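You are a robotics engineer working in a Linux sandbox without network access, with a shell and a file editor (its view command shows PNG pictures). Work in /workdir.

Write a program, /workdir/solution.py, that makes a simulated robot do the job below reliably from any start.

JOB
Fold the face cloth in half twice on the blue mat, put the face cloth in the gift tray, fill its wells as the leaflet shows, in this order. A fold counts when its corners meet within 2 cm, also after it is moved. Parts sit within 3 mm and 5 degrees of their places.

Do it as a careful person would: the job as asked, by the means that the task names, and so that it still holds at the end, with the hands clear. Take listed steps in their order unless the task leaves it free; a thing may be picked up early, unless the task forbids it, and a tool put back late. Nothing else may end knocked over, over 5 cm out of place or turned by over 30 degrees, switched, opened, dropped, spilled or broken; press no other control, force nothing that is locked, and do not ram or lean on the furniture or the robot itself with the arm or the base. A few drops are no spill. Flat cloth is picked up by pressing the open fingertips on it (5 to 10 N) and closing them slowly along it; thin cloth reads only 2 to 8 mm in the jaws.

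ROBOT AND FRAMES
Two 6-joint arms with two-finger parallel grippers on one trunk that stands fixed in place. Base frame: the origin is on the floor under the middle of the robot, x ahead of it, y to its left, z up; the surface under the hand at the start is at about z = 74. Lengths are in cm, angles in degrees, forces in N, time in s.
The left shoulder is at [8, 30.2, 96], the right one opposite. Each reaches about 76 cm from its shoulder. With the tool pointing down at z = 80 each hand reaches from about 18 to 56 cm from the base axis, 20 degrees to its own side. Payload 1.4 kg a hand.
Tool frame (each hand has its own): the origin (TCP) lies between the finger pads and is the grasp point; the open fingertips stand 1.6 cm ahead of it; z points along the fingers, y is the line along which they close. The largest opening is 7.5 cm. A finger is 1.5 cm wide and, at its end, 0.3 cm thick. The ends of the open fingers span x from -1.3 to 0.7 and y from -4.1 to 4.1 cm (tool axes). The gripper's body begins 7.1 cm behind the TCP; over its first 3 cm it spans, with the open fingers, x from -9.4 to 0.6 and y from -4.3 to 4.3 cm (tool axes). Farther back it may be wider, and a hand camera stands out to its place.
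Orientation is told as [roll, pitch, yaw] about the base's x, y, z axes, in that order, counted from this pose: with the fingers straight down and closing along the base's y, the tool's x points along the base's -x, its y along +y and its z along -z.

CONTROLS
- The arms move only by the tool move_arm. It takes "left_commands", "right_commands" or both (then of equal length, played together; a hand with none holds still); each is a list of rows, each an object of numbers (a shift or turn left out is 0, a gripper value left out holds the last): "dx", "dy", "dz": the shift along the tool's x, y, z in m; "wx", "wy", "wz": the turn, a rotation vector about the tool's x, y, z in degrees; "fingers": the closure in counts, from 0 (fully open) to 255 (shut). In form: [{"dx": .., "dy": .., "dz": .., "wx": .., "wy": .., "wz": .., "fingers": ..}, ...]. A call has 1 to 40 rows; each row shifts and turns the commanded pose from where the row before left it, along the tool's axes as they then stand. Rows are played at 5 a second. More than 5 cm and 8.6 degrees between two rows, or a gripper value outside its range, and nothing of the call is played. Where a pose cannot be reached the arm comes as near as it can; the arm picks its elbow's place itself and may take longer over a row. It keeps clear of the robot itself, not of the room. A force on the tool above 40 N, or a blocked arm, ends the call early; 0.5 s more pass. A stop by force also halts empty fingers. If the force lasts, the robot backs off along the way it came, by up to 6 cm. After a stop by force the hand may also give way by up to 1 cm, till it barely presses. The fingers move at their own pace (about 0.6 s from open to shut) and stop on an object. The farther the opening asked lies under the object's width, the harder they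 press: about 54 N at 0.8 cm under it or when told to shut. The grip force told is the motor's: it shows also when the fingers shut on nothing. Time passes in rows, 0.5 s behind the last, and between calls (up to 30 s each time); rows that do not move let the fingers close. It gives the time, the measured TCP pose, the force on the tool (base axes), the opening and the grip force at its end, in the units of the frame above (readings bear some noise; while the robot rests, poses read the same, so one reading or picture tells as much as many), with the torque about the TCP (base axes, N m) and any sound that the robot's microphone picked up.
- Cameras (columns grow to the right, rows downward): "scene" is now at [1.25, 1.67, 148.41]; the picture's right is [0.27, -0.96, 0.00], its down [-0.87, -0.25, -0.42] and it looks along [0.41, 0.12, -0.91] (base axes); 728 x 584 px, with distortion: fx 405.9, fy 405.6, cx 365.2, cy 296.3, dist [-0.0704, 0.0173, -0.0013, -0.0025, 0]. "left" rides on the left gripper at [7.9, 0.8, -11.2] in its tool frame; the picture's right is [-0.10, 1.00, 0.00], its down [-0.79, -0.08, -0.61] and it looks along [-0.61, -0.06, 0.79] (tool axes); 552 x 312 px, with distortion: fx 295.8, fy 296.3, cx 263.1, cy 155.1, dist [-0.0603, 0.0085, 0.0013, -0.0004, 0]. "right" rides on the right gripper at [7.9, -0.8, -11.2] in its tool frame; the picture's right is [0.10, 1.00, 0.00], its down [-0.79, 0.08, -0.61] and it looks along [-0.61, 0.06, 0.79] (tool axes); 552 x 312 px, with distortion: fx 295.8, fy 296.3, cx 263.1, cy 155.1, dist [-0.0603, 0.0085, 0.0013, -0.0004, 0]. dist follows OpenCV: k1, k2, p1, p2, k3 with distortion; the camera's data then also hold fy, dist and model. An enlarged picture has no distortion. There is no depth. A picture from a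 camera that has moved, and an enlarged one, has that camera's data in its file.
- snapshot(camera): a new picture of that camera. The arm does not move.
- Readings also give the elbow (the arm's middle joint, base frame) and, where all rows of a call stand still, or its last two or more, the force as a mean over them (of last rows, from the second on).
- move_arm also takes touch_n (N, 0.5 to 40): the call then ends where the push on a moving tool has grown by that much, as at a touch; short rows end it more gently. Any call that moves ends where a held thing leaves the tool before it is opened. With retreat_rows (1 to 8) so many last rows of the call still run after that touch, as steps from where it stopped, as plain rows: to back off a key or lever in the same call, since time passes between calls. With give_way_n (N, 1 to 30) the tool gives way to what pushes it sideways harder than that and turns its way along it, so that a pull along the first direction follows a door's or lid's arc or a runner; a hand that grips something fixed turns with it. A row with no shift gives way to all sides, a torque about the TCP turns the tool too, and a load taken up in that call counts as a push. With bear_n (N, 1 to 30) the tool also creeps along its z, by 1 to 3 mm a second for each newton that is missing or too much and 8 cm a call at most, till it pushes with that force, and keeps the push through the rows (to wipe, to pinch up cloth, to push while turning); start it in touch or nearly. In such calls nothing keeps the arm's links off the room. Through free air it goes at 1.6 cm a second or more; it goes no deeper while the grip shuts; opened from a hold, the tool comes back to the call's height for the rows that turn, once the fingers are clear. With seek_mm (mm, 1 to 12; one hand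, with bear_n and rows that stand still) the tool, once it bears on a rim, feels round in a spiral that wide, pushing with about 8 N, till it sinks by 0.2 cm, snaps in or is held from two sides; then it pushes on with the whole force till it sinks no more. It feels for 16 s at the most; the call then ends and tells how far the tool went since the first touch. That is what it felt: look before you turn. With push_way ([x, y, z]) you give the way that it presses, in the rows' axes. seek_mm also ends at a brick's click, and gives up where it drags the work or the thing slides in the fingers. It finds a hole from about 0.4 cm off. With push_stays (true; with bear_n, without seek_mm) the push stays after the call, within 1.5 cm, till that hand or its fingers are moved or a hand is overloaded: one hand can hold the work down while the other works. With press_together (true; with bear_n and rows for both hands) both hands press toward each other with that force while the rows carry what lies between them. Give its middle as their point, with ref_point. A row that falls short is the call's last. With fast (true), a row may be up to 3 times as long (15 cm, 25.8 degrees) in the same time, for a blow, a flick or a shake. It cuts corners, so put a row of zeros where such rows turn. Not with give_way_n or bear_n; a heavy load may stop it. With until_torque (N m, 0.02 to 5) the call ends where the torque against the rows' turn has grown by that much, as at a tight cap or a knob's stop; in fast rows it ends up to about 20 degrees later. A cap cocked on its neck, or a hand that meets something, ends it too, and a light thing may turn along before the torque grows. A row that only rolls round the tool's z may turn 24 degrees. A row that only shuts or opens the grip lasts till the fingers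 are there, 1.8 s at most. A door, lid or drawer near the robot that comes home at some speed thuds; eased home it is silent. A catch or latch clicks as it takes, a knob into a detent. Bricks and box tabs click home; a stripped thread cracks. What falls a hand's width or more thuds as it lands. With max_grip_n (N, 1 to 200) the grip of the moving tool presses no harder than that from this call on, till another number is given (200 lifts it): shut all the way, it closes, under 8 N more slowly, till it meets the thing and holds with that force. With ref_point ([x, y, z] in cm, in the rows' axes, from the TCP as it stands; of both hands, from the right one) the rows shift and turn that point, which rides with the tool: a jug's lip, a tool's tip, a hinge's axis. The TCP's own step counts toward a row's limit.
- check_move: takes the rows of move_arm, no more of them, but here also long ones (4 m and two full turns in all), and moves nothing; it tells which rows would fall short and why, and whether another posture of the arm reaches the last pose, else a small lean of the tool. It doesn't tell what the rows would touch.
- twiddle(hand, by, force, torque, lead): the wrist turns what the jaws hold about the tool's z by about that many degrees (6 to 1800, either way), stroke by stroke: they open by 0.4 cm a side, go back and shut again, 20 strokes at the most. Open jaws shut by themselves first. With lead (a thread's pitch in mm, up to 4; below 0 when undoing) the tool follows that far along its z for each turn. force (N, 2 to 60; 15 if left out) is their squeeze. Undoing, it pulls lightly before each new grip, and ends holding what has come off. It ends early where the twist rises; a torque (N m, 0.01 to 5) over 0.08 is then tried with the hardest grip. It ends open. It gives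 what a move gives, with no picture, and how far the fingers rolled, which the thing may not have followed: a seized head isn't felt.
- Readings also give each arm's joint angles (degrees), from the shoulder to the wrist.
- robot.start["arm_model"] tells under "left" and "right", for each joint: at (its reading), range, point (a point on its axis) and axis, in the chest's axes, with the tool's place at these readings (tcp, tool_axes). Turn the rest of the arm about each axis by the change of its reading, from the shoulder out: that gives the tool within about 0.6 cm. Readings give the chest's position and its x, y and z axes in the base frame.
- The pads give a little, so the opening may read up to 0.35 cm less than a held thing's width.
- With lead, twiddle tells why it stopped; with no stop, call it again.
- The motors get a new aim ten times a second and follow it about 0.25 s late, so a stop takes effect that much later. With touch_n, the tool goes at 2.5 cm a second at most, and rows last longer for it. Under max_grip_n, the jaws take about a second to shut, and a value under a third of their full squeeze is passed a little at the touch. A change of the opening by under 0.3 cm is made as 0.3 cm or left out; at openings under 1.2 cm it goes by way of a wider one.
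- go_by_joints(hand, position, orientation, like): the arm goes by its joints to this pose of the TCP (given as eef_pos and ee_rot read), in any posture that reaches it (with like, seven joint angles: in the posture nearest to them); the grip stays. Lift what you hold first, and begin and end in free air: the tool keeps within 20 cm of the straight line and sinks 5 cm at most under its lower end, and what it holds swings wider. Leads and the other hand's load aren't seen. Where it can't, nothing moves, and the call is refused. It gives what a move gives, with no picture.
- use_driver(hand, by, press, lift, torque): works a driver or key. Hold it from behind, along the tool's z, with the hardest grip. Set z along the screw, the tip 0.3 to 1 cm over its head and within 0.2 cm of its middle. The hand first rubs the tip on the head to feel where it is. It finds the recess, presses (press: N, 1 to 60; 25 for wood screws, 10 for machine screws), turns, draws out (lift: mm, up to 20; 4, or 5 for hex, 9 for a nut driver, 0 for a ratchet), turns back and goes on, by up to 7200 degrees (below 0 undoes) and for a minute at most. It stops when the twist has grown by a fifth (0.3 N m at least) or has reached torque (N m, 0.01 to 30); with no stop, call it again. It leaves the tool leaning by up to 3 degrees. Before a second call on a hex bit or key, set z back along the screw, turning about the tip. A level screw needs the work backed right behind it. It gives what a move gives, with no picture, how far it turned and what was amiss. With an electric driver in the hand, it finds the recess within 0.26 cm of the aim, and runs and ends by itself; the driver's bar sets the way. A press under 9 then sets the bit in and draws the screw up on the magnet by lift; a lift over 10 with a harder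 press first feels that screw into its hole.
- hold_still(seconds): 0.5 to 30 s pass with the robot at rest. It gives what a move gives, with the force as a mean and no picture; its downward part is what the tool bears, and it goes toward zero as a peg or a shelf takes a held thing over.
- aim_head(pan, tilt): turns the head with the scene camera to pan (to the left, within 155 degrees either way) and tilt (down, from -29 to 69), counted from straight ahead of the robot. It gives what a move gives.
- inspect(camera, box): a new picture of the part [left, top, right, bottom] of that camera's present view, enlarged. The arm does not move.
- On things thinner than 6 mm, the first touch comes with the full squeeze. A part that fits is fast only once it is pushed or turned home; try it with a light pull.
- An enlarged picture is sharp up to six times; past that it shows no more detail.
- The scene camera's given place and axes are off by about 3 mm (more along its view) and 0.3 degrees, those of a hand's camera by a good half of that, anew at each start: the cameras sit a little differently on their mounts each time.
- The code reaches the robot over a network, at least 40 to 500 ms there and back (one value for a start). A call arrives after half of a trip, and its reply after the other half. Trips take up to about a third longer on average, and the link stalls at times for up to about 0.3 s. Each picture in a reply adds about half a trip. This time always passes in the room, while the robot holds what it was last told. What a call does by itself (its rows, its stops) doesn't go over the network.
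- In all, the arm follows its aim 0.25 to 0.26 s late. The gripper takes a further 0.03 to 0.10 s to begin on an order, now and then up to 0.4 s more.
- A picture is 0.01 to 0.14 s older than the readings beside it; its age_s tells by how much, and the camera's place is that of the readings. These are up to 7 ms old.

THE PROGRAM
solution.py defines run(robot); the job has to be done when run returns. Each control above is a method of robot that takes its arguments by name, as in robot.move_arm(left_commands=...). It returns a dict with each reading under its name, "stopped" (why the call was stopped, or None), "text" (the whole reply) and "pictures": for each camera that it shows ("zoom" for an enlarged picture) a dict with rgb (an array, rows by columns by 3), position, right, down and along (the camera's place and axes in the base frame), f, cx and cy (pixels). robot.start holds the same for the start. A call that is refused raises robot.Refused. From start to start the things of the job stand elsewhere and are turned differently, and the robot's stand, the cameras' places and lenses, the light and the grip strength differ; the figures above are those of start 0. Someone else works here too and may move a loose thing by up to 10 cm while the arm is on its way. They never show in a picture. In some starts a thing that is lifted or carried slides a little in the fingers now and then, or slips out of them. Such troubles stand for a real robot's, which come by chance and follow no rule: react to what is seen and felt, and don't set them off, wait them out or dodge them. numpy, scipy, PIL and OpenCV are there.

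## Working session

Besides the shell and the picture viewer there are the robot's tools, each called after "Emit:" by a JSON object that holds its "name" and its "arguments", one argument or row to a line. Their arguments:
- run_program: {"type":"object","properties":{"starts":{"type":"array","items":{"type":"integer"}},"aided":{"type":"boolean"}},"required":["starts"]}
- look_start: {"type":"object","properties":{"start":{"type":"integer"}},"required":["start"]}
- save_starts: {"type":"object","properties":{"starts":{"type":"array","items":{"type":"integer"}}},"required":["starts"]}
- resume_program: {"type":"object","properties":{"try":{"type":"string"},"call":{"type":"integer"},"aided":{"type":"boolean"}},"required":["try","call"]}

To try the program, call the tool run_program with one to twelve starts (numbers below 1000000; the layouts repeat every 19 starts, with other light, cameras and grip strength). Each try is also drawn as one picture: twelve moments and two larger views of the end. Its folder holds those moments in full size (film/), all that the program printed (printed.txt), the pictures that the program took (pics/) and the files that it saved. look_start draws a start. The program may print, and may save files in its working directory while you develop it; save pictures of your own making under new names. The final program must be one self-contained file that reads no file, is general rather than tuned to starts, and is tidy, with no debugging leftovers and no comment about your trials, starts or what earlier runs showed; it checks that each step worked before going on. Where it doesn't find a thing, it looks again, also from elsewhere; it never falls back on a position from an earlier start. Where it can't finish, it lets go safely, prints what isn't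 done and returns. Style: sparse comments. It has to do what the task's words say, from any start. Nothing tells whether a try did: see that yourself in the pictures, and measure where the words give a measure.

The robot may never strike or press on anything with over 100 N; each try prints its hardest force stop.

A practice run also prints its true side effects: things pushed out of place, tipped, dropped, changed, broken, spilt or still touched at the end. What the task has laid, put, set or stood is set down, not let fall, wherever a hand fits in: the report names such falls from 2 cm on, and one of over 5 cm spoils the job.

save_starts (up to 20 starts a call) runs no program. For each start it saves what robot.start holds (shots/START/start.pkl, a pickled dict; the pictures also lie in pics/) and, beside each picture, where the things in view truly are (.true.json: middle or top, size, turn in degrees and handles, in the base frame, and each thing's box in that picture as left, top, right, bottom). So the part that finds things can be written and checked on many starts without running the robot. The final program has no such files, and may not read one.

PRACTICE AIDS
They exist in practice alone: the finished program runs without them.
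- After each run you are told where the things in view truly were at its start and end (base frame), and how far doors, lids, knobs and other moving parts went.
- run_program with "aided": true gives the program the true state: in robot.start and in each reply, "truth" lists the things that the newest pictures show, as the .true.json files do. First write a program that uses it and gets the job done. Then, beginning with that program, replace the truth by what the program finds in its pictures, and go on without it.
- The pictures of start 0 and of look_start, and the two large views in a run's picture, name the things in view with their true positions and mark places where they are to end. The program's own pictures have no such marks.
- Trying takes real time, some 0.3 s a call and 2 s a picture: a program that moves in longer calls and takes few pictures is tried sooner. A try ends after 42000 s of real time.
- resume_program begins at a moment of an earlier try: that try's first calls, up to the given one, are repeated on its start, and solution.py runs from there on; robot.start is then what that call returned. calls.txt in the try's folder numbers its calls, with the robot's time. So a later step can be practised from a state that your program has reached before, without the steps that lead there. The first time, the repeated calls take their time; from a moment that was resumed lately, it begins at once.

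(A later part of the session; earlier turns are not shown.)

```bash
cd /workdir; cat src/f_goods.py
```

```text
class Good:
    """A thing to be packed: its edges and the colours of its skin, about its middle, with z up."""

    def __init__(self, name, size, cue, rests):
        self.name, self.size, self.cue = name, np.array(size, float), cue
        self.round = size[0] == size[1]
        self.rests = [from_rotvec(r) for r in rests]
        self.edges, self.skin = [], []

    def rim(self, radius, z, below, above):
        """A ring between two faces, each given by the slope of its normal."""
        for a in np.linspace(0, 360, int(14 * radius), endpoint=False):
            normals = [way(a) * np.cos(np.radians(s)) + UP * np.sin(np.radians(s)) for s in (below, above)]
            self.edges.append((way(a) * radius + UP * z, way(a + 90), *normals, np.zeros(3)))

    def barrel(self, radius, low, high, colours):
        for a in range(0, 360, 15):
            for z in np.linspace(low, high, int((high - low) / 0.6) + 2)[1:-1]:
                self.edges.append((way(a) * radius + UP * z, UP, way(a - 7.5), way(a + 7.5), np.ones(3)))
                if a % 30 == 0:
                    self.skin.append((way(a) * radius + UP * z, way(a), colours))

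    def disc(self, radius, z, colours):
        for p in np.vstack([circle(0.8 * radius, n=12), circle(0.4 * radius, n=6)]):
            self.skin.append((at(p, z), UP * np.sign(z), colours))

    def line(self, a, b, one, other):
        a, b = np.array(a, float), np.array(b, float)
        n = int(dist(a, b) / 0.5)
        self.edges += [(a + (b - a) * (i + 0.5) / n, unit(b - a), one, other, np.zeros(3)) for i in range(n)]

    def block(self, half, lift, colours):
        axes, half = np.eye(3), np.array(half, float)
        for i in range(3):
            u, v, w = (axes[(i + k) % 3] for k in range(3))
            for s in (-1, 1):
                for t in (-1, 1):
                    mid = (s * v + t * w) * (half - 0.03) + UP * lift
                    self.line(mid - u * (half - 0.2), mid + u * (half - 0.2), s * v, t * w)
                for a in np.linspace(-1, 1, int(half @ v / 0.45) + 1):
                    for b in np.linspace(-1, 1, int(half @ w / 0.45) + 1):
                        p = s * u * half + (a * v + b * w) * (half - 0.4) + UP * lift
                        self.skin.append((p, s * u, colours(p, s * u)))

    def done(self):
        self.points, self.tangents, self.one, self.other, smooth = np.array(self.edges, np.float32).swapaxes(0, 1)
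        self.smooth = smooth[:, 0] > 0
        self.spots, self.normals = (np.array([s[k] for s in self.skin], np.float32) for k in (0, 1))
        self.paints = {c: np.array([s[2] == c for s in self.skin]) for c in {s[2] for s in self.skin} if c}
        self.hull = np.vstack([self.points[~self.smooth], self.spots])
        return self


def make_goods():
    """The goods, in the leaflet's order."""
    upright, on_side, over = (0, 0, 0), (90, 0, 0), (180, 0, 0)
    tin = Good('tin', (4.6, 4.6, 2.8), 'white cream', (upright, on_side, over))
    tin.rim(2.22, 1.38, 0, 90), tin.rim(2.24, -1.4, -90, 0)
    tin.barrel(2.24, -1.4, 1.4, ''), tin.disc(2.1, 1.4, 'white cream'), tin.disc(2.1, -1.4, '')

    fizzer = Good('fizzer', (3.8, 3.8, 3.2), 'cyan', (upright, on_side))
    fizzer.rim(1.84, 1.11, 0, 80), fizzer.rim(1.87, -1.54, -90, 0)
    fizzer.barrel(1.86, -1.6, 1.2, 'cyan'), fizzer.disc(1.6, 1.45, 'cyan white'), fizzer.disc(1.7, -1.6, 'cyan white')

    bottle = Good('bottle', (3.2, 3.2, 7.6), 'amber', (upright, on_side))
    bottle.rim(1.6, -3.77, -90, 0), bottle.rim(1.57, 1.12, 0, 25), bottle.rim(0.96, 3.77, 0, 90), bottle.rim(0.96, 2.28, 0, 0)
    bottle.barrel(1.57, -3.8, 1.2, 'amber cream'), bottle.barrel(0.94, 2.3, 3.8, 'black')
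    bottle.disc(0.95, 3.8, 'black'), bottle.disc(1.5, -3.8, 'amber')
    bottle.skin += [(way(a) * 1.45 + UP * z, way(a) + 0.4 * UP, 'amber') for a in range(0, 360, 20) for z in (0.8, 1.3)]

    soap = Good('soap', (6.4, 2.4, 4.6), 'purple', (upright, on_side, (0, 90, 0)))
    soap.block((3.2, 1.2, 2.3), 0, lambda p, n: 'cream white' if abs(p[0]) < 1.7 else 'purple')
    for x in (-1.77, 1.77):
        for s in (-1, 1):
            soap.line((x, s * 1.2, -2.2), (x, s * 1.2, 2.2), [0, s, 0], [0, s, 0])
            soap.line((x, -1.1, s * 2.3), (x, 1.1, s * 2.3), s * UP, s * UP)

    brush = Good('brush', (7.2, 2.6, 3.5), 'bristles', (upright, on_side, over))
    brush.block((3.6, 1.3, 1.13), -0.58, lambda p, n: '' if n[2] > 0 else 'brown wood')
    brush.skin += [((0.75 * i, 0.72 * j, 1.8), UP, 'tips') for i in range(-4, 5) for j in (-1, 0, 1)]
    brush.skin += [((0.75 * i, 0.6 * j, 1.2), unit([0, j, 0.3]), 'bristles') for i in range(-4, 5) for j in (-1, 1)]
    return [g.done() for g in (tin, fizzer, bottle, brush, soap)]


class Sight:
    """A picture made ready for matching the goods."""

    def __init__(self, view, mat, near, hidden=None, sharpest=22.0):
        scale = view.f[0] / dist(view.pos, near)
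        self.view = view.scaled(min(1.0, sharpest / scale))
        self.scale = min(scale, sharpest)
        self.open = np.ones((self.view.h, self.view.w), np.float32)
        if hidden is not None:
            self.open -= cv2.resize(hidden, (self.view.w, self.view.h), interpolation=cv2.INTER_NEAREST)
        self.open[[0, -1]] = self.open[:, [0, -1]] = 0
        self.maps = colour_shares(self.view, mat)
        light = cv2.GaussianBlur(np.log(self.view.rgb.astype(np.float32) + 25), (0, 0), 0.9)
        gy, gx = np.gradient(light, axis=(0, 1))
        power = (gx * gx + gy * gy).sum(-1) + 0.035 ** 2
        self.maps['slant'] = np.dstack([(gx * gx - gy * gy).sum(-1) / power, 2 * (gx * gy).sum(-1) / power])
        grey = light.mean(-1)
        spots = self.soften(grey, 0.1) - self.soften(grey, 0.35)
        self.maps['tips'] = np.clip(spots / 0.12, -0.5, 1) * np.minimum(1, self.get('white cream', 0) + 0.3)
        self.maps['bristles'] = np.clip(self.soften(np.minimum(abs(spots), 0.15), 0.4) / 0.1, 0, 1) ** 2

    def soften(self, image, blur):
        return cv2.GaussianBlur(image, (0, 0), max(0.3, blur * self.scale))

    def get(self, names, blur):
        if (names, blur) not in self.maps:
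            image = sum(self.maps[n] for n in names.split())
            if names == 'tips':
                image = ndi.maximum_filter(image, 1 + 2 * int(2.2 * blur * self.scale))
            image = self.soften(image, blur)
            self.maps[names, blur] = image * np.hypot(1, 0.75 * blur * self.scale) if names == 'slant' else np.minimum(image, 1)
        return self.maps[names, blur]

    def match(self, good, places, axes, blur):
        """How well the edges and the colours agree, for each of these poses."""
        axes, places = np.asarray(axes, np.float32), np.asarray(places, np.float32)[:, None]
        eye = (self.view.pos.astype(np.float32) - places) @ axes
        back = axes.swapaxes(1, 2)
        a, b = (((eye - good.points) * n).sum(-1) > 0 for n in (good.one, good.other))
        px = self.view.project(good.points @ back + places)
        t = self.view.project((good.points + 0.1 * good.tangents) @ back + places) - px
        weight = np.where(good.smooth, a ^ b, a | b) * sample(self.open, px)
        slant = sample(self.get('slant', blur), px)
        agree = -(slant[..., 0] * (t[..., 0] ** 2 - t[..., 1] ** 2) + slant[..., 1] * 2 * t[..., 0] * t[..., 1])
        agree = np.tanh(1.5 * agree / ((t * t).sum(-1) + 0.1))
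        edges = (agree * weight).sum(1) / (weight.sum(1) + 3)
        px = self.view.project(good.spots @ back + places)
        facing = np.clip(((eye - good.spots) * good.normals).sum(-1) / np.linalg.norm(eye, axis=-1), 0, 0.5)
        facing, total, count = facing * sample(self.open, px), 0, 0
        for paint, which in good.paints.items():
            seen = facing[:, which].sum(1) + 1.5
            total += (sample(self.get(paint, blur / 2), px[:, which]) * facing[:, which]).sum(1) / seen
            count += 1 - 1.5 / seen
        return edges, (total + 0.05) / (count + 0.2)

    def score(self, good, places, axes, blur):
        edges, colours = self.match(good, places, axes, blur)
        return edges + 0.6 * colours


def climb(score, x, spread, blurs, count=160):
    """Finds the best x nearby: random trials, drawn ever closer round the best ones."""
    dice, x, spread = np.random.default_rng(0), np.array(x, float), np.array(spread, float)
    shape = np.diag(spread ** 2)
    for blur in blurs:
        trials = np.vstack([x, dice.multivariate_normal(x, shape, count)])
        best = trials[np.argsort(-score(trials, blur))[:count // 8]]
        weights = np.linspace(1, 0.2, len(best))
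        shape = 0.3 * shape + 0.7 * np.cov((best - x).T, aweights=weights) + 0.25 * np.outer(best[0] - x, best[0] - x)
        x = np.average(best, 0, weights)
    return x, float(score(x[None], blurs[-1])[0])


class Found:
    """A good as it was seen."""

    def __init__(self, good, p, R, score):
        self.good, self.p, self.R, self.score = good, p, R, score

    def solid(self):
        return self.good.hull @ self.R.T + self.p


def resting(good, rest, x, board):
    """Poses from rows of (x, y, yaw, two tilts), let down on the mat and the board, and how unlikely each is."""
    axes = from_rotvec(x[:, 2:3] * UP) @ rest
    places = np.c_[x[:, :2], np.full(len(x), MAT_Z)]
    outline = board.footprint()
    off = outside_by(outline, places)
    tilt = np.c_[x[:, 3:], np.zeros(len(x))]
    hull = good.hull @ axes.swapaxes(1, 2)
    edge = (off > -0.3) & (outside_by(outline, hull + places[:, None]).min(1) < 0.3)
    axes = from_rotvec(tilt * edge[:, None]) @ axes
    hull = good.hull @ axes.swapaxes(1, 2)
    on_mat = -hull[..., 2].min(1)
    on_board = np.where(outside_by(outline, hull + places[:, None]) < 0, board.HEIGHT - hull[..., 2], 0).max(1)
    places[:, 2] += np.maximum(on_mat, on_board)
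    gap = np.where(edge & (off > 0.3), np.minimum(abs(on_mat - on_board), np.linalg.norm(tilt, axis=1) / 10 + (on_board > on_mat)), 0)
    return places, axes, 0.08 * gap + (1e-3 if good.round else 3e-3) * np.linalg.norm(tilt, axis=1)


def settle_fit(sights, good, rest, x, board, spread, blurs):
    def score(x, blur):
        places, axes, odd = resting(good, rest, x, board)
        return np.mean([s.score(good, places, axes, blur) for s in sights], 0) - odd - 0.06 * (rest[2, 2] < 0.9)
    x, value = climb(score, x, spread, blurs)
    places, axes, _ = resting(good, rest, x[None], board)
    found = Found(good, places[0], axes[0], value)
    found.rest, found.x = rest, x
    return found


def seek_good(sight, good, board, allowed, count=5):
    """The likeliest poses of a good in the picture, best first."""
    cue = sight.get(good.cue, 0.9) - 0.7 * sight.get(good.cue, 3.0)
    rows, cols = np.nonzero((cue == ndi.maximum_filter(cue, int(3 * sight.scale))) & (cue > 0.03) & (sight.open > 0))
    peaks = sight.view.on_level(np.c_[cols, rows], MAT_Z + 2.8)
    order = np.argsort(-cue[rows, cols])
    seeds = []
    for peak in peaks[order][allowed(peaks[order])][:count]:
        for k, rest in enumerate(good.rests):
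            upright = abs(rest[2, 2]) > 0.9
            yaws = [0] if good.round and upright else np.arange(0, 180 if good.name == 'soap' or upright else 360, 15)
            steps = np.arange(-1.8, 1.9, 0.6)
            x = np.stack(np.meshgrid(peak[0] + steps, peak[1] + steps, yaws, 0, 0), -1).reshape(-1, 5)
            places, axes, _ = resting(good, rest, x, board)
            value = sight.score(good, places, axes, 0.3)
            seeds.append((value.max(), k, x[value.argmax()]))
    seeds.sort(key=lambda s: -s[0])
    seeds = [s for s in seeds if s[1] == 0][:2] + [s for s in seeds if s[1] > 0][:3]
    found = [settle_fit([sight], good, good.rests[k], x, board, (0.4, 0.4, 7, 10, 10), (0.25, 0.2, 0.15, 0.12, 0.08, 0.08))
             for _, k, x in seeds]
    return sorted(found, key=lambda f: -f.score)
```

```bash
cd /workdir; ls -la . src exp tools; wc -l src/*.py
```

```text
.:
total 140
drwxr-xr-x 12 agent agent  4096 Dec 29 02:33 .
drwxr-xr-x 22 root  root   4096 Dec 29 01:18 ..
drwxr-xr-x  2 agent agent  4096 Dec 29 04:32 __pycache__
drwxr-xr-x  2 agent agent  4096 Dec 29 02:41 data
drwxr-xr-x  2 agent agent  4096 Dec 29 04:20 exp
drwxr-xr-x  3 agent agent  4096 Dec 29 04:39 old
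drwxr-xr-x  2 agent agent  4096 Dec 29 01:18 pics
drwxr-xr-x 56 agent agent  4096 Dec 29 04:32 runs
drwxr-xr-x 21 agent agent  4096 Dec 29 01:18 shots
-rw-r--r--  1 agent agent 78168 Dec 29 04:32 solution.py
drwxr-xr-x  2 agent agent  4096 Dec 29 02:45 src
drwxr-xr-x  3 agent agent  4096 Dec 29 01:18 start0
-rw-r--r--  1 agent agent   542 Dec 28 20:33 tab.py
drwxr-xr-x  2 agent agent  4096 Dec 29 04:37 tools

exp:
total 64
drwxr-xr-x  2 agent agent 4096 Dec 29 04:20 .
drwxr-xr-x 12 agent agent 4096 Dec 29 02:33 ..
-rw-r--r--  1 agent agent 1444 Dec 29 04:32 _r.py
-rw-r--r--  1 agent agent 4555 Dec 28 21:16 common.py
-rw-r--r--  1 agent agent 2263 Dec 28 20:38 e1.py
-rw-r--r--  1 agent agent 1088 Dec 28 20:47 e2.py
-rw-r--r--  1 agent agent  770 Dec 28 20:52 e3.py
-rw-r--r--  1 agent agent 1447 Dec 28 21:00 e4.py
-rw-r--r--  1 agent agent  899 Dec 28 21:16 e5.py
-rw-r--r--  1 agent agent 1888 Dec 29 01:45 e6.py
-rw-r--r--  1 agent agent 1258 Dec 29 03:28 e7.py
-rw-r--r--  1 agent agent 1451 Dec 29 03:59 e8.py
-rw-r--r--  1 agent agent 3938 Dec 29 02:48 log.py
-rw-r--r--  1 agent agent 1036 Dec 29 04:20 r1.py
-rw-r--r--  1 agent agent  907 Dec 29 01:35 survey.py

src:
total 96
drwxr-xr-x  2 agent agent  4096 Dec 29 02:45 .
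drwxr-xr-x 12 agent agent  4096 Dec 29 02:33 ..
-rw-r--r--  1 agent agent  4158 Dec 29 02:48 a_geom.py
-rw-r--r--  1 agent agent  3900 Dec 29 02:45 b_kin.py
-rw-r--r--  1 agent agent  7018 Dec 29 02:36 c_motion.py
-rw-r--r--  1 agent agent  9500 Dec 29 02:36 d_wood.py
-rw-r--r--  1 agent agent  2378 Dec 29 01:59 e_colour.py
-rw-r--r--  1 agent agent 11882 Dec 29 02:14 f_goods.py
-rw-r--r--  1 agent agent  5609 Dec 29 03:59 g_clothsee.py
-rw-r--r--  1 agent agent  4009 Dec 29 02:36 h_room.py
-rw-r--r--  1 agent agent  7289 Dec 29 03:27 i_worker.py
-rw-r--r--  1 agent agent 17043 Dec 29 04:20 j_cloth.py

tools:
total 140
drwxr-xr-x  2 agent agent 4096 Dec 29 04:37 .
drwxr-xr-x 12 agent agent 4096 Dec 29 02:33 ..
-rwxr-xr-x  1 agent agent  164 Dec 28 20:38 build.sh
-rw-r--r--  1 agent agent 1594 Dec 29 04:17 cl.py
-rw-r--r--  1 agent agent 2223 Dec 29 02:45 fake.py
-rw-r--r--  1 agent agent  949 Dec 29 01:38 lib.py
-rwxr-xr-x  1 agent agent  211 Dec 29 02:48 mk.sh
-rw-r--r--  1 agent agent 1557 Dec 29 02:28 plan.py
-rwxr-xr-x  1 agent agent  423 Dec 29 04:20 res.sh
-rw-r--r--  1 agent agent  547 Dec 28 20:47 sh.py
-rw-r--r--  1 agent agent  446 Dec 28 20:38 t1.py
-rw-r--r--  1 agent agent 2584 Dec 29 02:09 t10.py
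-rw-r--r--  1 agent agent 1133 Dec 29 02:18 t11.py
-rw-r--r--  1 agent agent  166 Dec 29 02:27 t12.py
-rw-r--r--  1 agent agent 1039 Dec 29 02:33 t13.py
-rw-r--r--  1 agent agent  422 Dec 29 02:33 t14.py
-rw-r--r--  1 agent agent 1695 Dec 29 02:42 t15.py
-rw-r--r--  1 agent agent  214 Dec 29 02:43 t16.py
-rw-r--r--  1 agent agent  658 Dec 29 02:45 t17.py
-rw-r--r--  1 agent agent  598 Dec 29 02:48 t18.py
-rw-r--r--  1 agent agent  596 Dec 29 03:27 t19.py
-rw-r--r--  1 agent agent  810 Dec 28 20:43 t2.py
-rw-r--r--  1 agent agent  451 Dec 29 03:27 t20.py
-rw-r--r--  1 agent agent  748 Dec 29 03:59 t21.py
-rw-r--r--  1 agent agent  859 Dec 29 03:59 t22.py
-rw-r--r--  1 agent agent 1384 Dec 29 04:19 t23.py
-rw-r--r--  1 agent agent 2191 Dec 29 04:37 t24.py
-rw-r--r--  1 agent agent 5124 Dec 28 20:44 t3.py
-rw-r--r--  1 agent agent  616 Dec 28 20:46 t4.py
-rw-r--r--  1 agent agent  898 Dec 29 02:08 t5.py
-rw-r--r--  1 agent agent 1104 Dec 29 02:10 t6.py
-rw-r--r--  1 agent agent 2224 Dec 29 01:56 t7.py
-rw-r--r--  1 agent agent  751 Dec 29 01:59 t8.py
-rw-r--r--  1 agent agent 2050 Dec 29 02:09 t9.py
  135 src/a_geom.py
   72 src/b_kin.py
  156 src/c_motion.py
  210 src/d_wood.py
   50 src/e_colour.py
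  219 src/f_goods.py
  109 src/g_clothsee.py
   76 src/h_room.py
  137 src/i_worker.py
  293 src/j_cloth.py
 1457 total
```

```bash
cd /workdir; cat src/a_geom.py src/b_kin.py src/c_motion.py
```

```text
import copy
from itertools import product

import cv2
import numpy as np
from scipy import ndimage as ndi
from scipy.optimize import least_squares
from scipy.spatial.transform import Rotation

UP = np.array([0.0, 0.0, 1.0])
DOWN_POSE = np.diag([-1.0, 1.0, -1.0])


def unit(v):
    v = np.asarray(v, float)
    return v / np.maximum(np.linalg.norm(v, axis=-1, keepdims=True), 1e-9)


def dist(a, b):
    return np.linalg.norm(np.subtract(a, b), axis=-1)


def dot(a, b):
    return (a * b).sum(-1)


def wrap(angle, period=360.0):
    return (angle + period / 2) % period - period / 2


def heading(v):
    return np.degrees(np.arctan2(v[..., 1], v[..., 0]))


def way(angle):
    a = np.radians(angle)
    return np.stack([np.cos(a), np.sin(a), 0 * a], -1)


def at(xy, z):
    xy = np.asarray(xy, float)
    return np.stack(np.broadcast_arrays(xy[..., 0], xy[..., 1], z), -1)


def grid(*ranges):
    """All combinations of these values, one a row."""
    return np.stack(np.meshgrid(*ranges, indexing='ij'), -1).reshape(-1, len(ranges)).astype(float)


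def apply(R, v):
    return (R @ np.asarray(v, float)[..., None])[..., 0]


def turn(axis, angle):
    return from_rotvec(unit(axis) * np.asarray(angle, float)[..., None])


def from_rotvec(v):
    v = np.radians(v)
    if v.ndim == 1:
        return cv2.Rodrigues(v)[0]
    return Rotation.from_rotvec(v.reshape(-1, 3)).as_matrix().reshape(v.shape + (3,))


def tilt_of(R):
    return np.degrees(np.arccos(np.clip(R[..., 2, 2], -1, 1)))


def to_rotvec(R):
    return np.degrees(Rotation.from_matrix(R).as_rotvec())


def from_rpy(rpy):
    return Rotation.from_euler('xyz', rpy, degrees=True).as_matrix() @ DOWN_POSE


def to_rpy(R):
    return Rotation.from_matrix(R @ DOWN_POSE).as_euler('xyz', degrees=True)


class View:
    """A picture with its camera."""

    def __init__(self, pic):
        self.rgb = pic['rgb']
        self.pos = np.array(pic['position'], float)
        u, _, vt = np.linalg.svd(np.array([pic['right'], pic['down'], pic['along']], float).T)
        self.R = u @ vt
        self.f = np.array([pic['f'], pic.get('fy', pic['f'])], float)
        self.c = np.array([pic['cx'], pic['cy']], float)
        self.dist = np.array(pic.get('dist', np.zeros(5)), float)
        self.h, self.w = self.rgb.shape[:2]

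    def _distort(self, x, y):
        k1, k2, p1, p2, k3 = self.dist
        r2 = np.minimum(x * x + y * y, 2.0)
        k = 1 + r2 * (k1 + r2 * (k2 + r2 * k3))
        return (x * k + 2 * p1 * x * y + p2 * (r2 + 2 * x * x),
                y * k + p1 * (r2 + 2 * y * y) + 2 * p2 * x * y)

    def project(self, points):
        q = (np.asarray(points, float) - self.pos) @ self.R
        z = np.maximum(q[..., 2], 1e-3)
        x, y = q[..., 0] / z, q[..., 1] / z
        return np.stack(self._distort(x, y) if self.dist.any() else (x, y), -1) * self.f + self.c

    def holds(self, points, margin=0):
        px = self.project(points)
        ahead = (np.asarray(points, float) - self.pos) @ self.R[:, 2] > 2
        return ahead & (px >= margin).all(-1) & (px < [self.w - margin, self.h - margin]).all(-1)

    def shifted(self, x):
        """The same picture, with the camera turned by x[:3] and shifted by x[3:]."""
        view = copy.copy(self)
        view.R, view.pos = from_rotvec(x[:3]) @ self.R, self.pos + x[3:]
        return view

    def scaled(self, factor):
        view = copy.copy(self)
        view.w, view.h = round(self.w * factor), round(self.h * factor)
        view.rgb = cv2.resize(self.rgb, (view.w, view.h), interpolation=cv2.INTER_AREA)
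        ratio = np.array([view.w / self.w, view.h / self.h])
        view.f, view.c = self.f * ratio, (self.c + 0.5) * ratio - 0.5
        return view

    def rays(self, px):
        n = (np.asarray(px, float) - self.c) / self.f
        p = n.copy()
        for _ in range(6 if self.dist.any() else 0):
            p += n - np.stack(self._distort(p[..., 0], p[..., 1]), -1)
        return np.concatenate([p, np.ones_like(p[..., :1])], -1) @ self.R.T

    def on_level(self, px, z):
        d = self.rays(px)
        return self.pos + d * ((z - self.pos[2]) / np.minimum(d[..., 2], -1e-3))[..., None]


class Kinematics:
    """Closed-form joint angles of one arm, with the link sizes taken from the robot's arm model."""

    def __init__(self, model, chest):
        pts = np.array(model['point'], float) + chest
        axes = np.array(model['axis'], float)
        q = np.array(model['at'], float)
        tcp = np.array(model['tcp'], float) + chest
        tool = np.array(model['tool_axes'], float).T
        self.limits = np.array(model['range'], float)[[0, 1, 3, 4, 5, 6]]
        self.sign = np.sign(axes[0][2])
        self.base = at(pts[0], pts[1][2])
        self.offset = dist(pts[1], self.base)
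        self.upper, self.fore = dist(pts[1], pts[3]), dist(pts[3], pts[4])
        fore = pts[4] - pts[3]
        self.crook = q[1] + q[3] - np.degrees(np.arctan2(fore @ way(self.sign * q[0]), fore[2]))
        wrist = pts[5] + axes[5] * ((pts[6] - pts[5]) @ axes[5])
        self.link = dist(wrist, pts[4])
        self.wrist = tool.T @ (wrist - tcp)

    def chain(self, p, R):
        """Each joint's angle, point and axis, for one pose of the tool or many."""
        def ray(angle):
            return out * np.sin(angle)[..., None] + UP * np.cos(angle)[..., None]
        wrist, z = p + R @ self.wrist, R[..., 2]
        az = heading(wrist - self.base)
        out, side = way(az), way(az + 90)
        pitch = np.arctan2(dot(z, out), z[..., 2]) % (2 * np.pi)
        shoulder, knuckle = self.base + self.offset * out, wrist - self.link * ray(pitch)
        span = knuckle - shoulder
        bend = np.arccos(np.clip((dot(span, span) - self.upper ** 2 - self.fore ** 2) / (2 * self.upper * self.fore), -1, 1))
        lift = np.arctan2(dot(span, out), span[..., 2]) - np.arctan2(np.sin(bend), self.upper / self.fore + np.cos(bend))
        across = unit(side - z * dot(side, z)[..., None])
        roll = np.arctan2(dot(np.cross(across, R[..., 1]), z), dot(across, R[..., 1]))
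        angles = np.degrees(np.stack([self.sign * np.radians(az), lift, bend, pitch - lift - bend,
                                      -self.sign * np.arcsin(np.clip(dot(z, side), -1, 1)), self.sign * roll], -1))
        points = [self.base, shoulder, shoulder + self.upper * ray(lift), knuckle, wrist, wrist]
        return angles + [0, 0, self.crook, -self.crook, 90, 0], points, [UP, side, side, side, np.cross(across, z), z]

    def margin(self, p, R):
        """How far, in degrees, the nearest joint is from its end; below zero when out of reach."""
        q, points, _ = self.chain(p, R)
        room = np.minimum(q - self.limits[:, 0], self.limits[:, 1] - q).min(-1)
        return np.minimum(room, 6.0 * (self.upper + self.fore - 0.6 - dist(points[1], points[3])))

    def polar(self, p, R):
        az = heading(p - self.base)
        z = turn(UP, -az) @ R[:, 2]
        swing = unit(np.cross(-UP, z)) * np.degrees(np.arccos(np.clip(-z[2], -1, 1)))
        twist = heading(from_rotvec(-swing) @ turn(UP, -az) @ -R[:, 0])
        return np.array([az, dist(p[:2], self.base[:2]), p[2], twist, *swing[:2]])

    def pose(self, polar):
        az, r, z, twist = np.moveaxis(np.asarray(polar, float)[..., :4], -1, 0)
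        swing = from_rotvec(at(np.asarray(polar)[..., 4:], 0))
        return at(self.base + way(az) * r[..., None], z), turn(UP, az) @ swing @ turn(UP, twist) @ DOWN_POSE

    def arc(self, start, goal, count):
        """Poses on a swing round the arm's base, on which no joint passes its end."""
        return self.pose(np.linspace(self.polar(*start), self.polar(*goal), count + 1)[1:])


def grip_axes(yaw, lean=0.0, tip=0.0):
    """Fingers down, turned by yaw; lean swings them along the pads, tip across them."""
    return turn(UP, yaw) @ turn([0, -1, 0], lean) @ turn([1, 0, 0], tip) @ DOWN_POSE


def tipped(yaw, lean, toward, tip):
    """As grip_axes, with the fingers swung by tip toward that heading."""
    return turn(way(toward - 90), tip) @ grip_axes(yaw, lean)


class Mishap(Exception):
    """A step did not work."""


class Hand:
    """One arm. Its joints read with constant errors, which are learnt from its camera's pictures of the tray."""
    # Joint offsets, turn and shift of the arm's base, turn and shift of the camera's mount.
    FAULT_SPREAD = np.array([0.6, 0.6, 0.7, 2.5, 2.5, 3.0] + [0.3] * 3 + [0.5] * 3 + [0.2] * 6)
    PLAY = np.array([0.25] * 3 + [0.1] * 3)

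    def __init__(self, name, start):
        self.name, self.side = name, 1 if name == 'left' else -1
        self.kin = Kinematics(start['arm_model'][name], np.array(start['chest position'], float))
        self.fault, self.looks, self.load = np.zeros(18), [], None
        self.read(start)
        self.resync()
        self.width = self.opening

    def read(self, reply):
        self.reading = np.array(reply[self.name + '_eef_pos'], float), from_rpy(reply[self.name + '_ee_rot'])
        self.opening = float(reply[self.name + '_opening'])
        self.p, self.R = self.true(*self.reading, self.fault)

    def resync(self):
        self.order, self.aim = self.reading, (self.p, self.R)

    def true(self, p, R, fault):
        """Where the tool truly is when it is read at this pose."""
        _, points, axes = self.kin.chain(p, R)
        spins = [axis * offset for axis, offset in zip(axes, fault)]
        for point, spin in zip(points[::-1] + [at((40, 0), MAT_Z)], spins[::-1] + [fault[6:9]]):
            Q = from_rotvec(spin)
            p, R = point + apply(Q, p - point), Q @ R
        return p + fault[9:12], R

    def told(self, p, R, rounds=4):
        """The pose to ask for, to get the tool truly to this one."""
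        q, Q = p, R
        for _ in range(rounds):
            a, A = self.true(q, Q, self.fault)
            q, Q = q + p - a, R @ A.swapaxes(-1, -2) @ Q
        return q, Q

    def margin(self, p, R):
        return self.kin.margin(*self.told(p, R, 1))

    def camera(self, mount, reading, fault):
        p, R = self.true(*reading, fault)
        return p + R @ (mount[0] + fault[15:]), R @ from_rotvec(fault[12:15]) @ mount[1]

    def learn(self, view, covariance):
        """Takes in a picture whose camera has been put in its true place."""
        def misses(fault):
            found = [fault / self.FAULT_SPREAD]
            for view, weight in self.looks:
                p, R = self.camera(view.mount, view.reading, fault)
                found.append(weight @ np.r_[to_rotvec(R @ view.R.T), p - view.pos])
            return np.concatenate(found)
        self.looks.append((view, np.linalg.cholesky(np.linalg.inv(covariance + np.diag(self.PLAY ** 2))).T))
        self.fault = least_squares(misses, self.fault, loss='soft_l1', f_scale=2, diff_step=1e-4, max_nfev=8).x
        self.p, self.R = self.true(*self.reading, self.fault)
        self.aim = self.true(*self.order, self.fault)

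    def rows_to(self, order, count, width):
        (p, R), rows = self.order, []
        shift, spin = (order[0] - p) / count / 100, to_rotvec(R.T @ order[1]) / count
        for i in range(1, count + 1):
            values = np.r_[(R.T @ shift).round(5), spin.round(2)].tolist()
            rows.append(dict(zip(('dx', 'dy', 'dz', 'wx', 'wy', 'wz'), values)))
            if width != self.width:
                rows[-1]['fingers'] = counts(self.width + (width - self.width) * i / count)
            R = R @ from_rotvec(spin)
        self.order, self.width = order, width
        return rows


def counts(width):
    return int(round(255 * (1 - np.clip(width, 0, 7.5) / 7.5)))


class Body:
    """The robot's calls, in true poses."""

    def __init__(self, robot):
        self.robot = robot
        self.hands = self.left, self.right = Hand('left', robot.start), Hand('right', robot.start)

    def note(self, reply):
        for hand in self.hands:
            if hand.name + '_eef_pos' in reply:
                hand.read(reply)
        return reply

    def play(self, rows, may_stop=False, **options):
        for first in range(0, max(map(len, rows.values())), 40):
            commands = {hand.name + '_commands': some[first:first + 40] for hand, some in rows.items()}
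            reply = self.note(self.robot.move_arm(**commands, **options))
            stop = reply['stopped'] or next((key for key in reply if 'out of reach' in key), None)
            if stop or 'bear_n' in options:
                for hand in rows:
                    hand.resync()
            if stop and not may_stop:
                raise Mishap(stop)
            if stop:
                return stop

    def move(self, paths, step=4.5, spin=8.0, **options):
        """Straight lines through {hand: [(place, axes), ...]}, the hands in step; a third entry is the opening."""
        rows = {hand: [] for hand in paths}
        for goals in zip(*paths.values()):
            orders = [hand.told(np.asarray(goal[0], float), goal[1]) for hand, goal in zip(paths, goals)]
            count = max(max(dist(p, hand.order[0]) / step, np.linalg.norm(to_rotvec(hand.order[1].T @ R)) / spin)
                        for hand, (p, R) in zip(paths, orders))
            for hand, goal, order in zip(paths, goals, orders):
                rows[hand] += hand.rows_to(order, max(1, int(np.ceil(count))), goal[2] if len(goal) > 2 else hand.width)
                hand.aim = np.asarray(goal[0], float), goal[1]
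        return self.play(rows, **options)

    def go(self, hand, p, R=None, **options):
        return self.move({hand: [(p, hand.aim[1] if R is None else R)]}, **options)

    def stay(self, hand, count, **options):
        return self.play({hand: [{'dx': 0.0}] * count}, **options)

    def jaws(self, hands, width, **options):
        for hand in hands:
            hand.width = width
        return self.play({hand: [{'fingers': counts(width)}] for hand in hands}, **options)

    def settle(self, hands, within=0.12, rounds=3):
        """Makes up for what the soft joints leave the tools short of their aims."""
        aims = {hand: [hand.aim] for hand in hands}
        for _ in range(rounds):
            if all(dist(hand.p, hand.aim[0]) < within for hand in hands):
                break
            for hand in hands:
                hand.resync()
            self.move(aims)

    def snap(self, hand=None):
        camera = hand.name if hand else 'scene'
        view = View(self.note(self.robot.snapshot(camera=camera))['pictures'][camera])
        if hand:
            p, R = view.reading = hand.reading
            view.mount = R.T @ (view.pos - p), R.T @ view.R
            view.pos, view.R = hand.camera(view.mount, view.reading, hand.fault)
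        return view

    def zoom(self, view, points, pad=6):
        px = view.project(np.reshape(points, (-1, 3)))
        lo = np.clip(px.min(0) - pad, 0, [view.w - 20, view.h - 20])
        hi = np.clip(px.max(0) + pad, lo + 19, [view.w - 1, view.h - 1])
        box = [int(lo[0]), int(lo[1]), int(hi[0]), int(hi[1])]
        return View(self.note(self.robot.inspect(camera='scene', box=box))['pictures']['zoom'])
```

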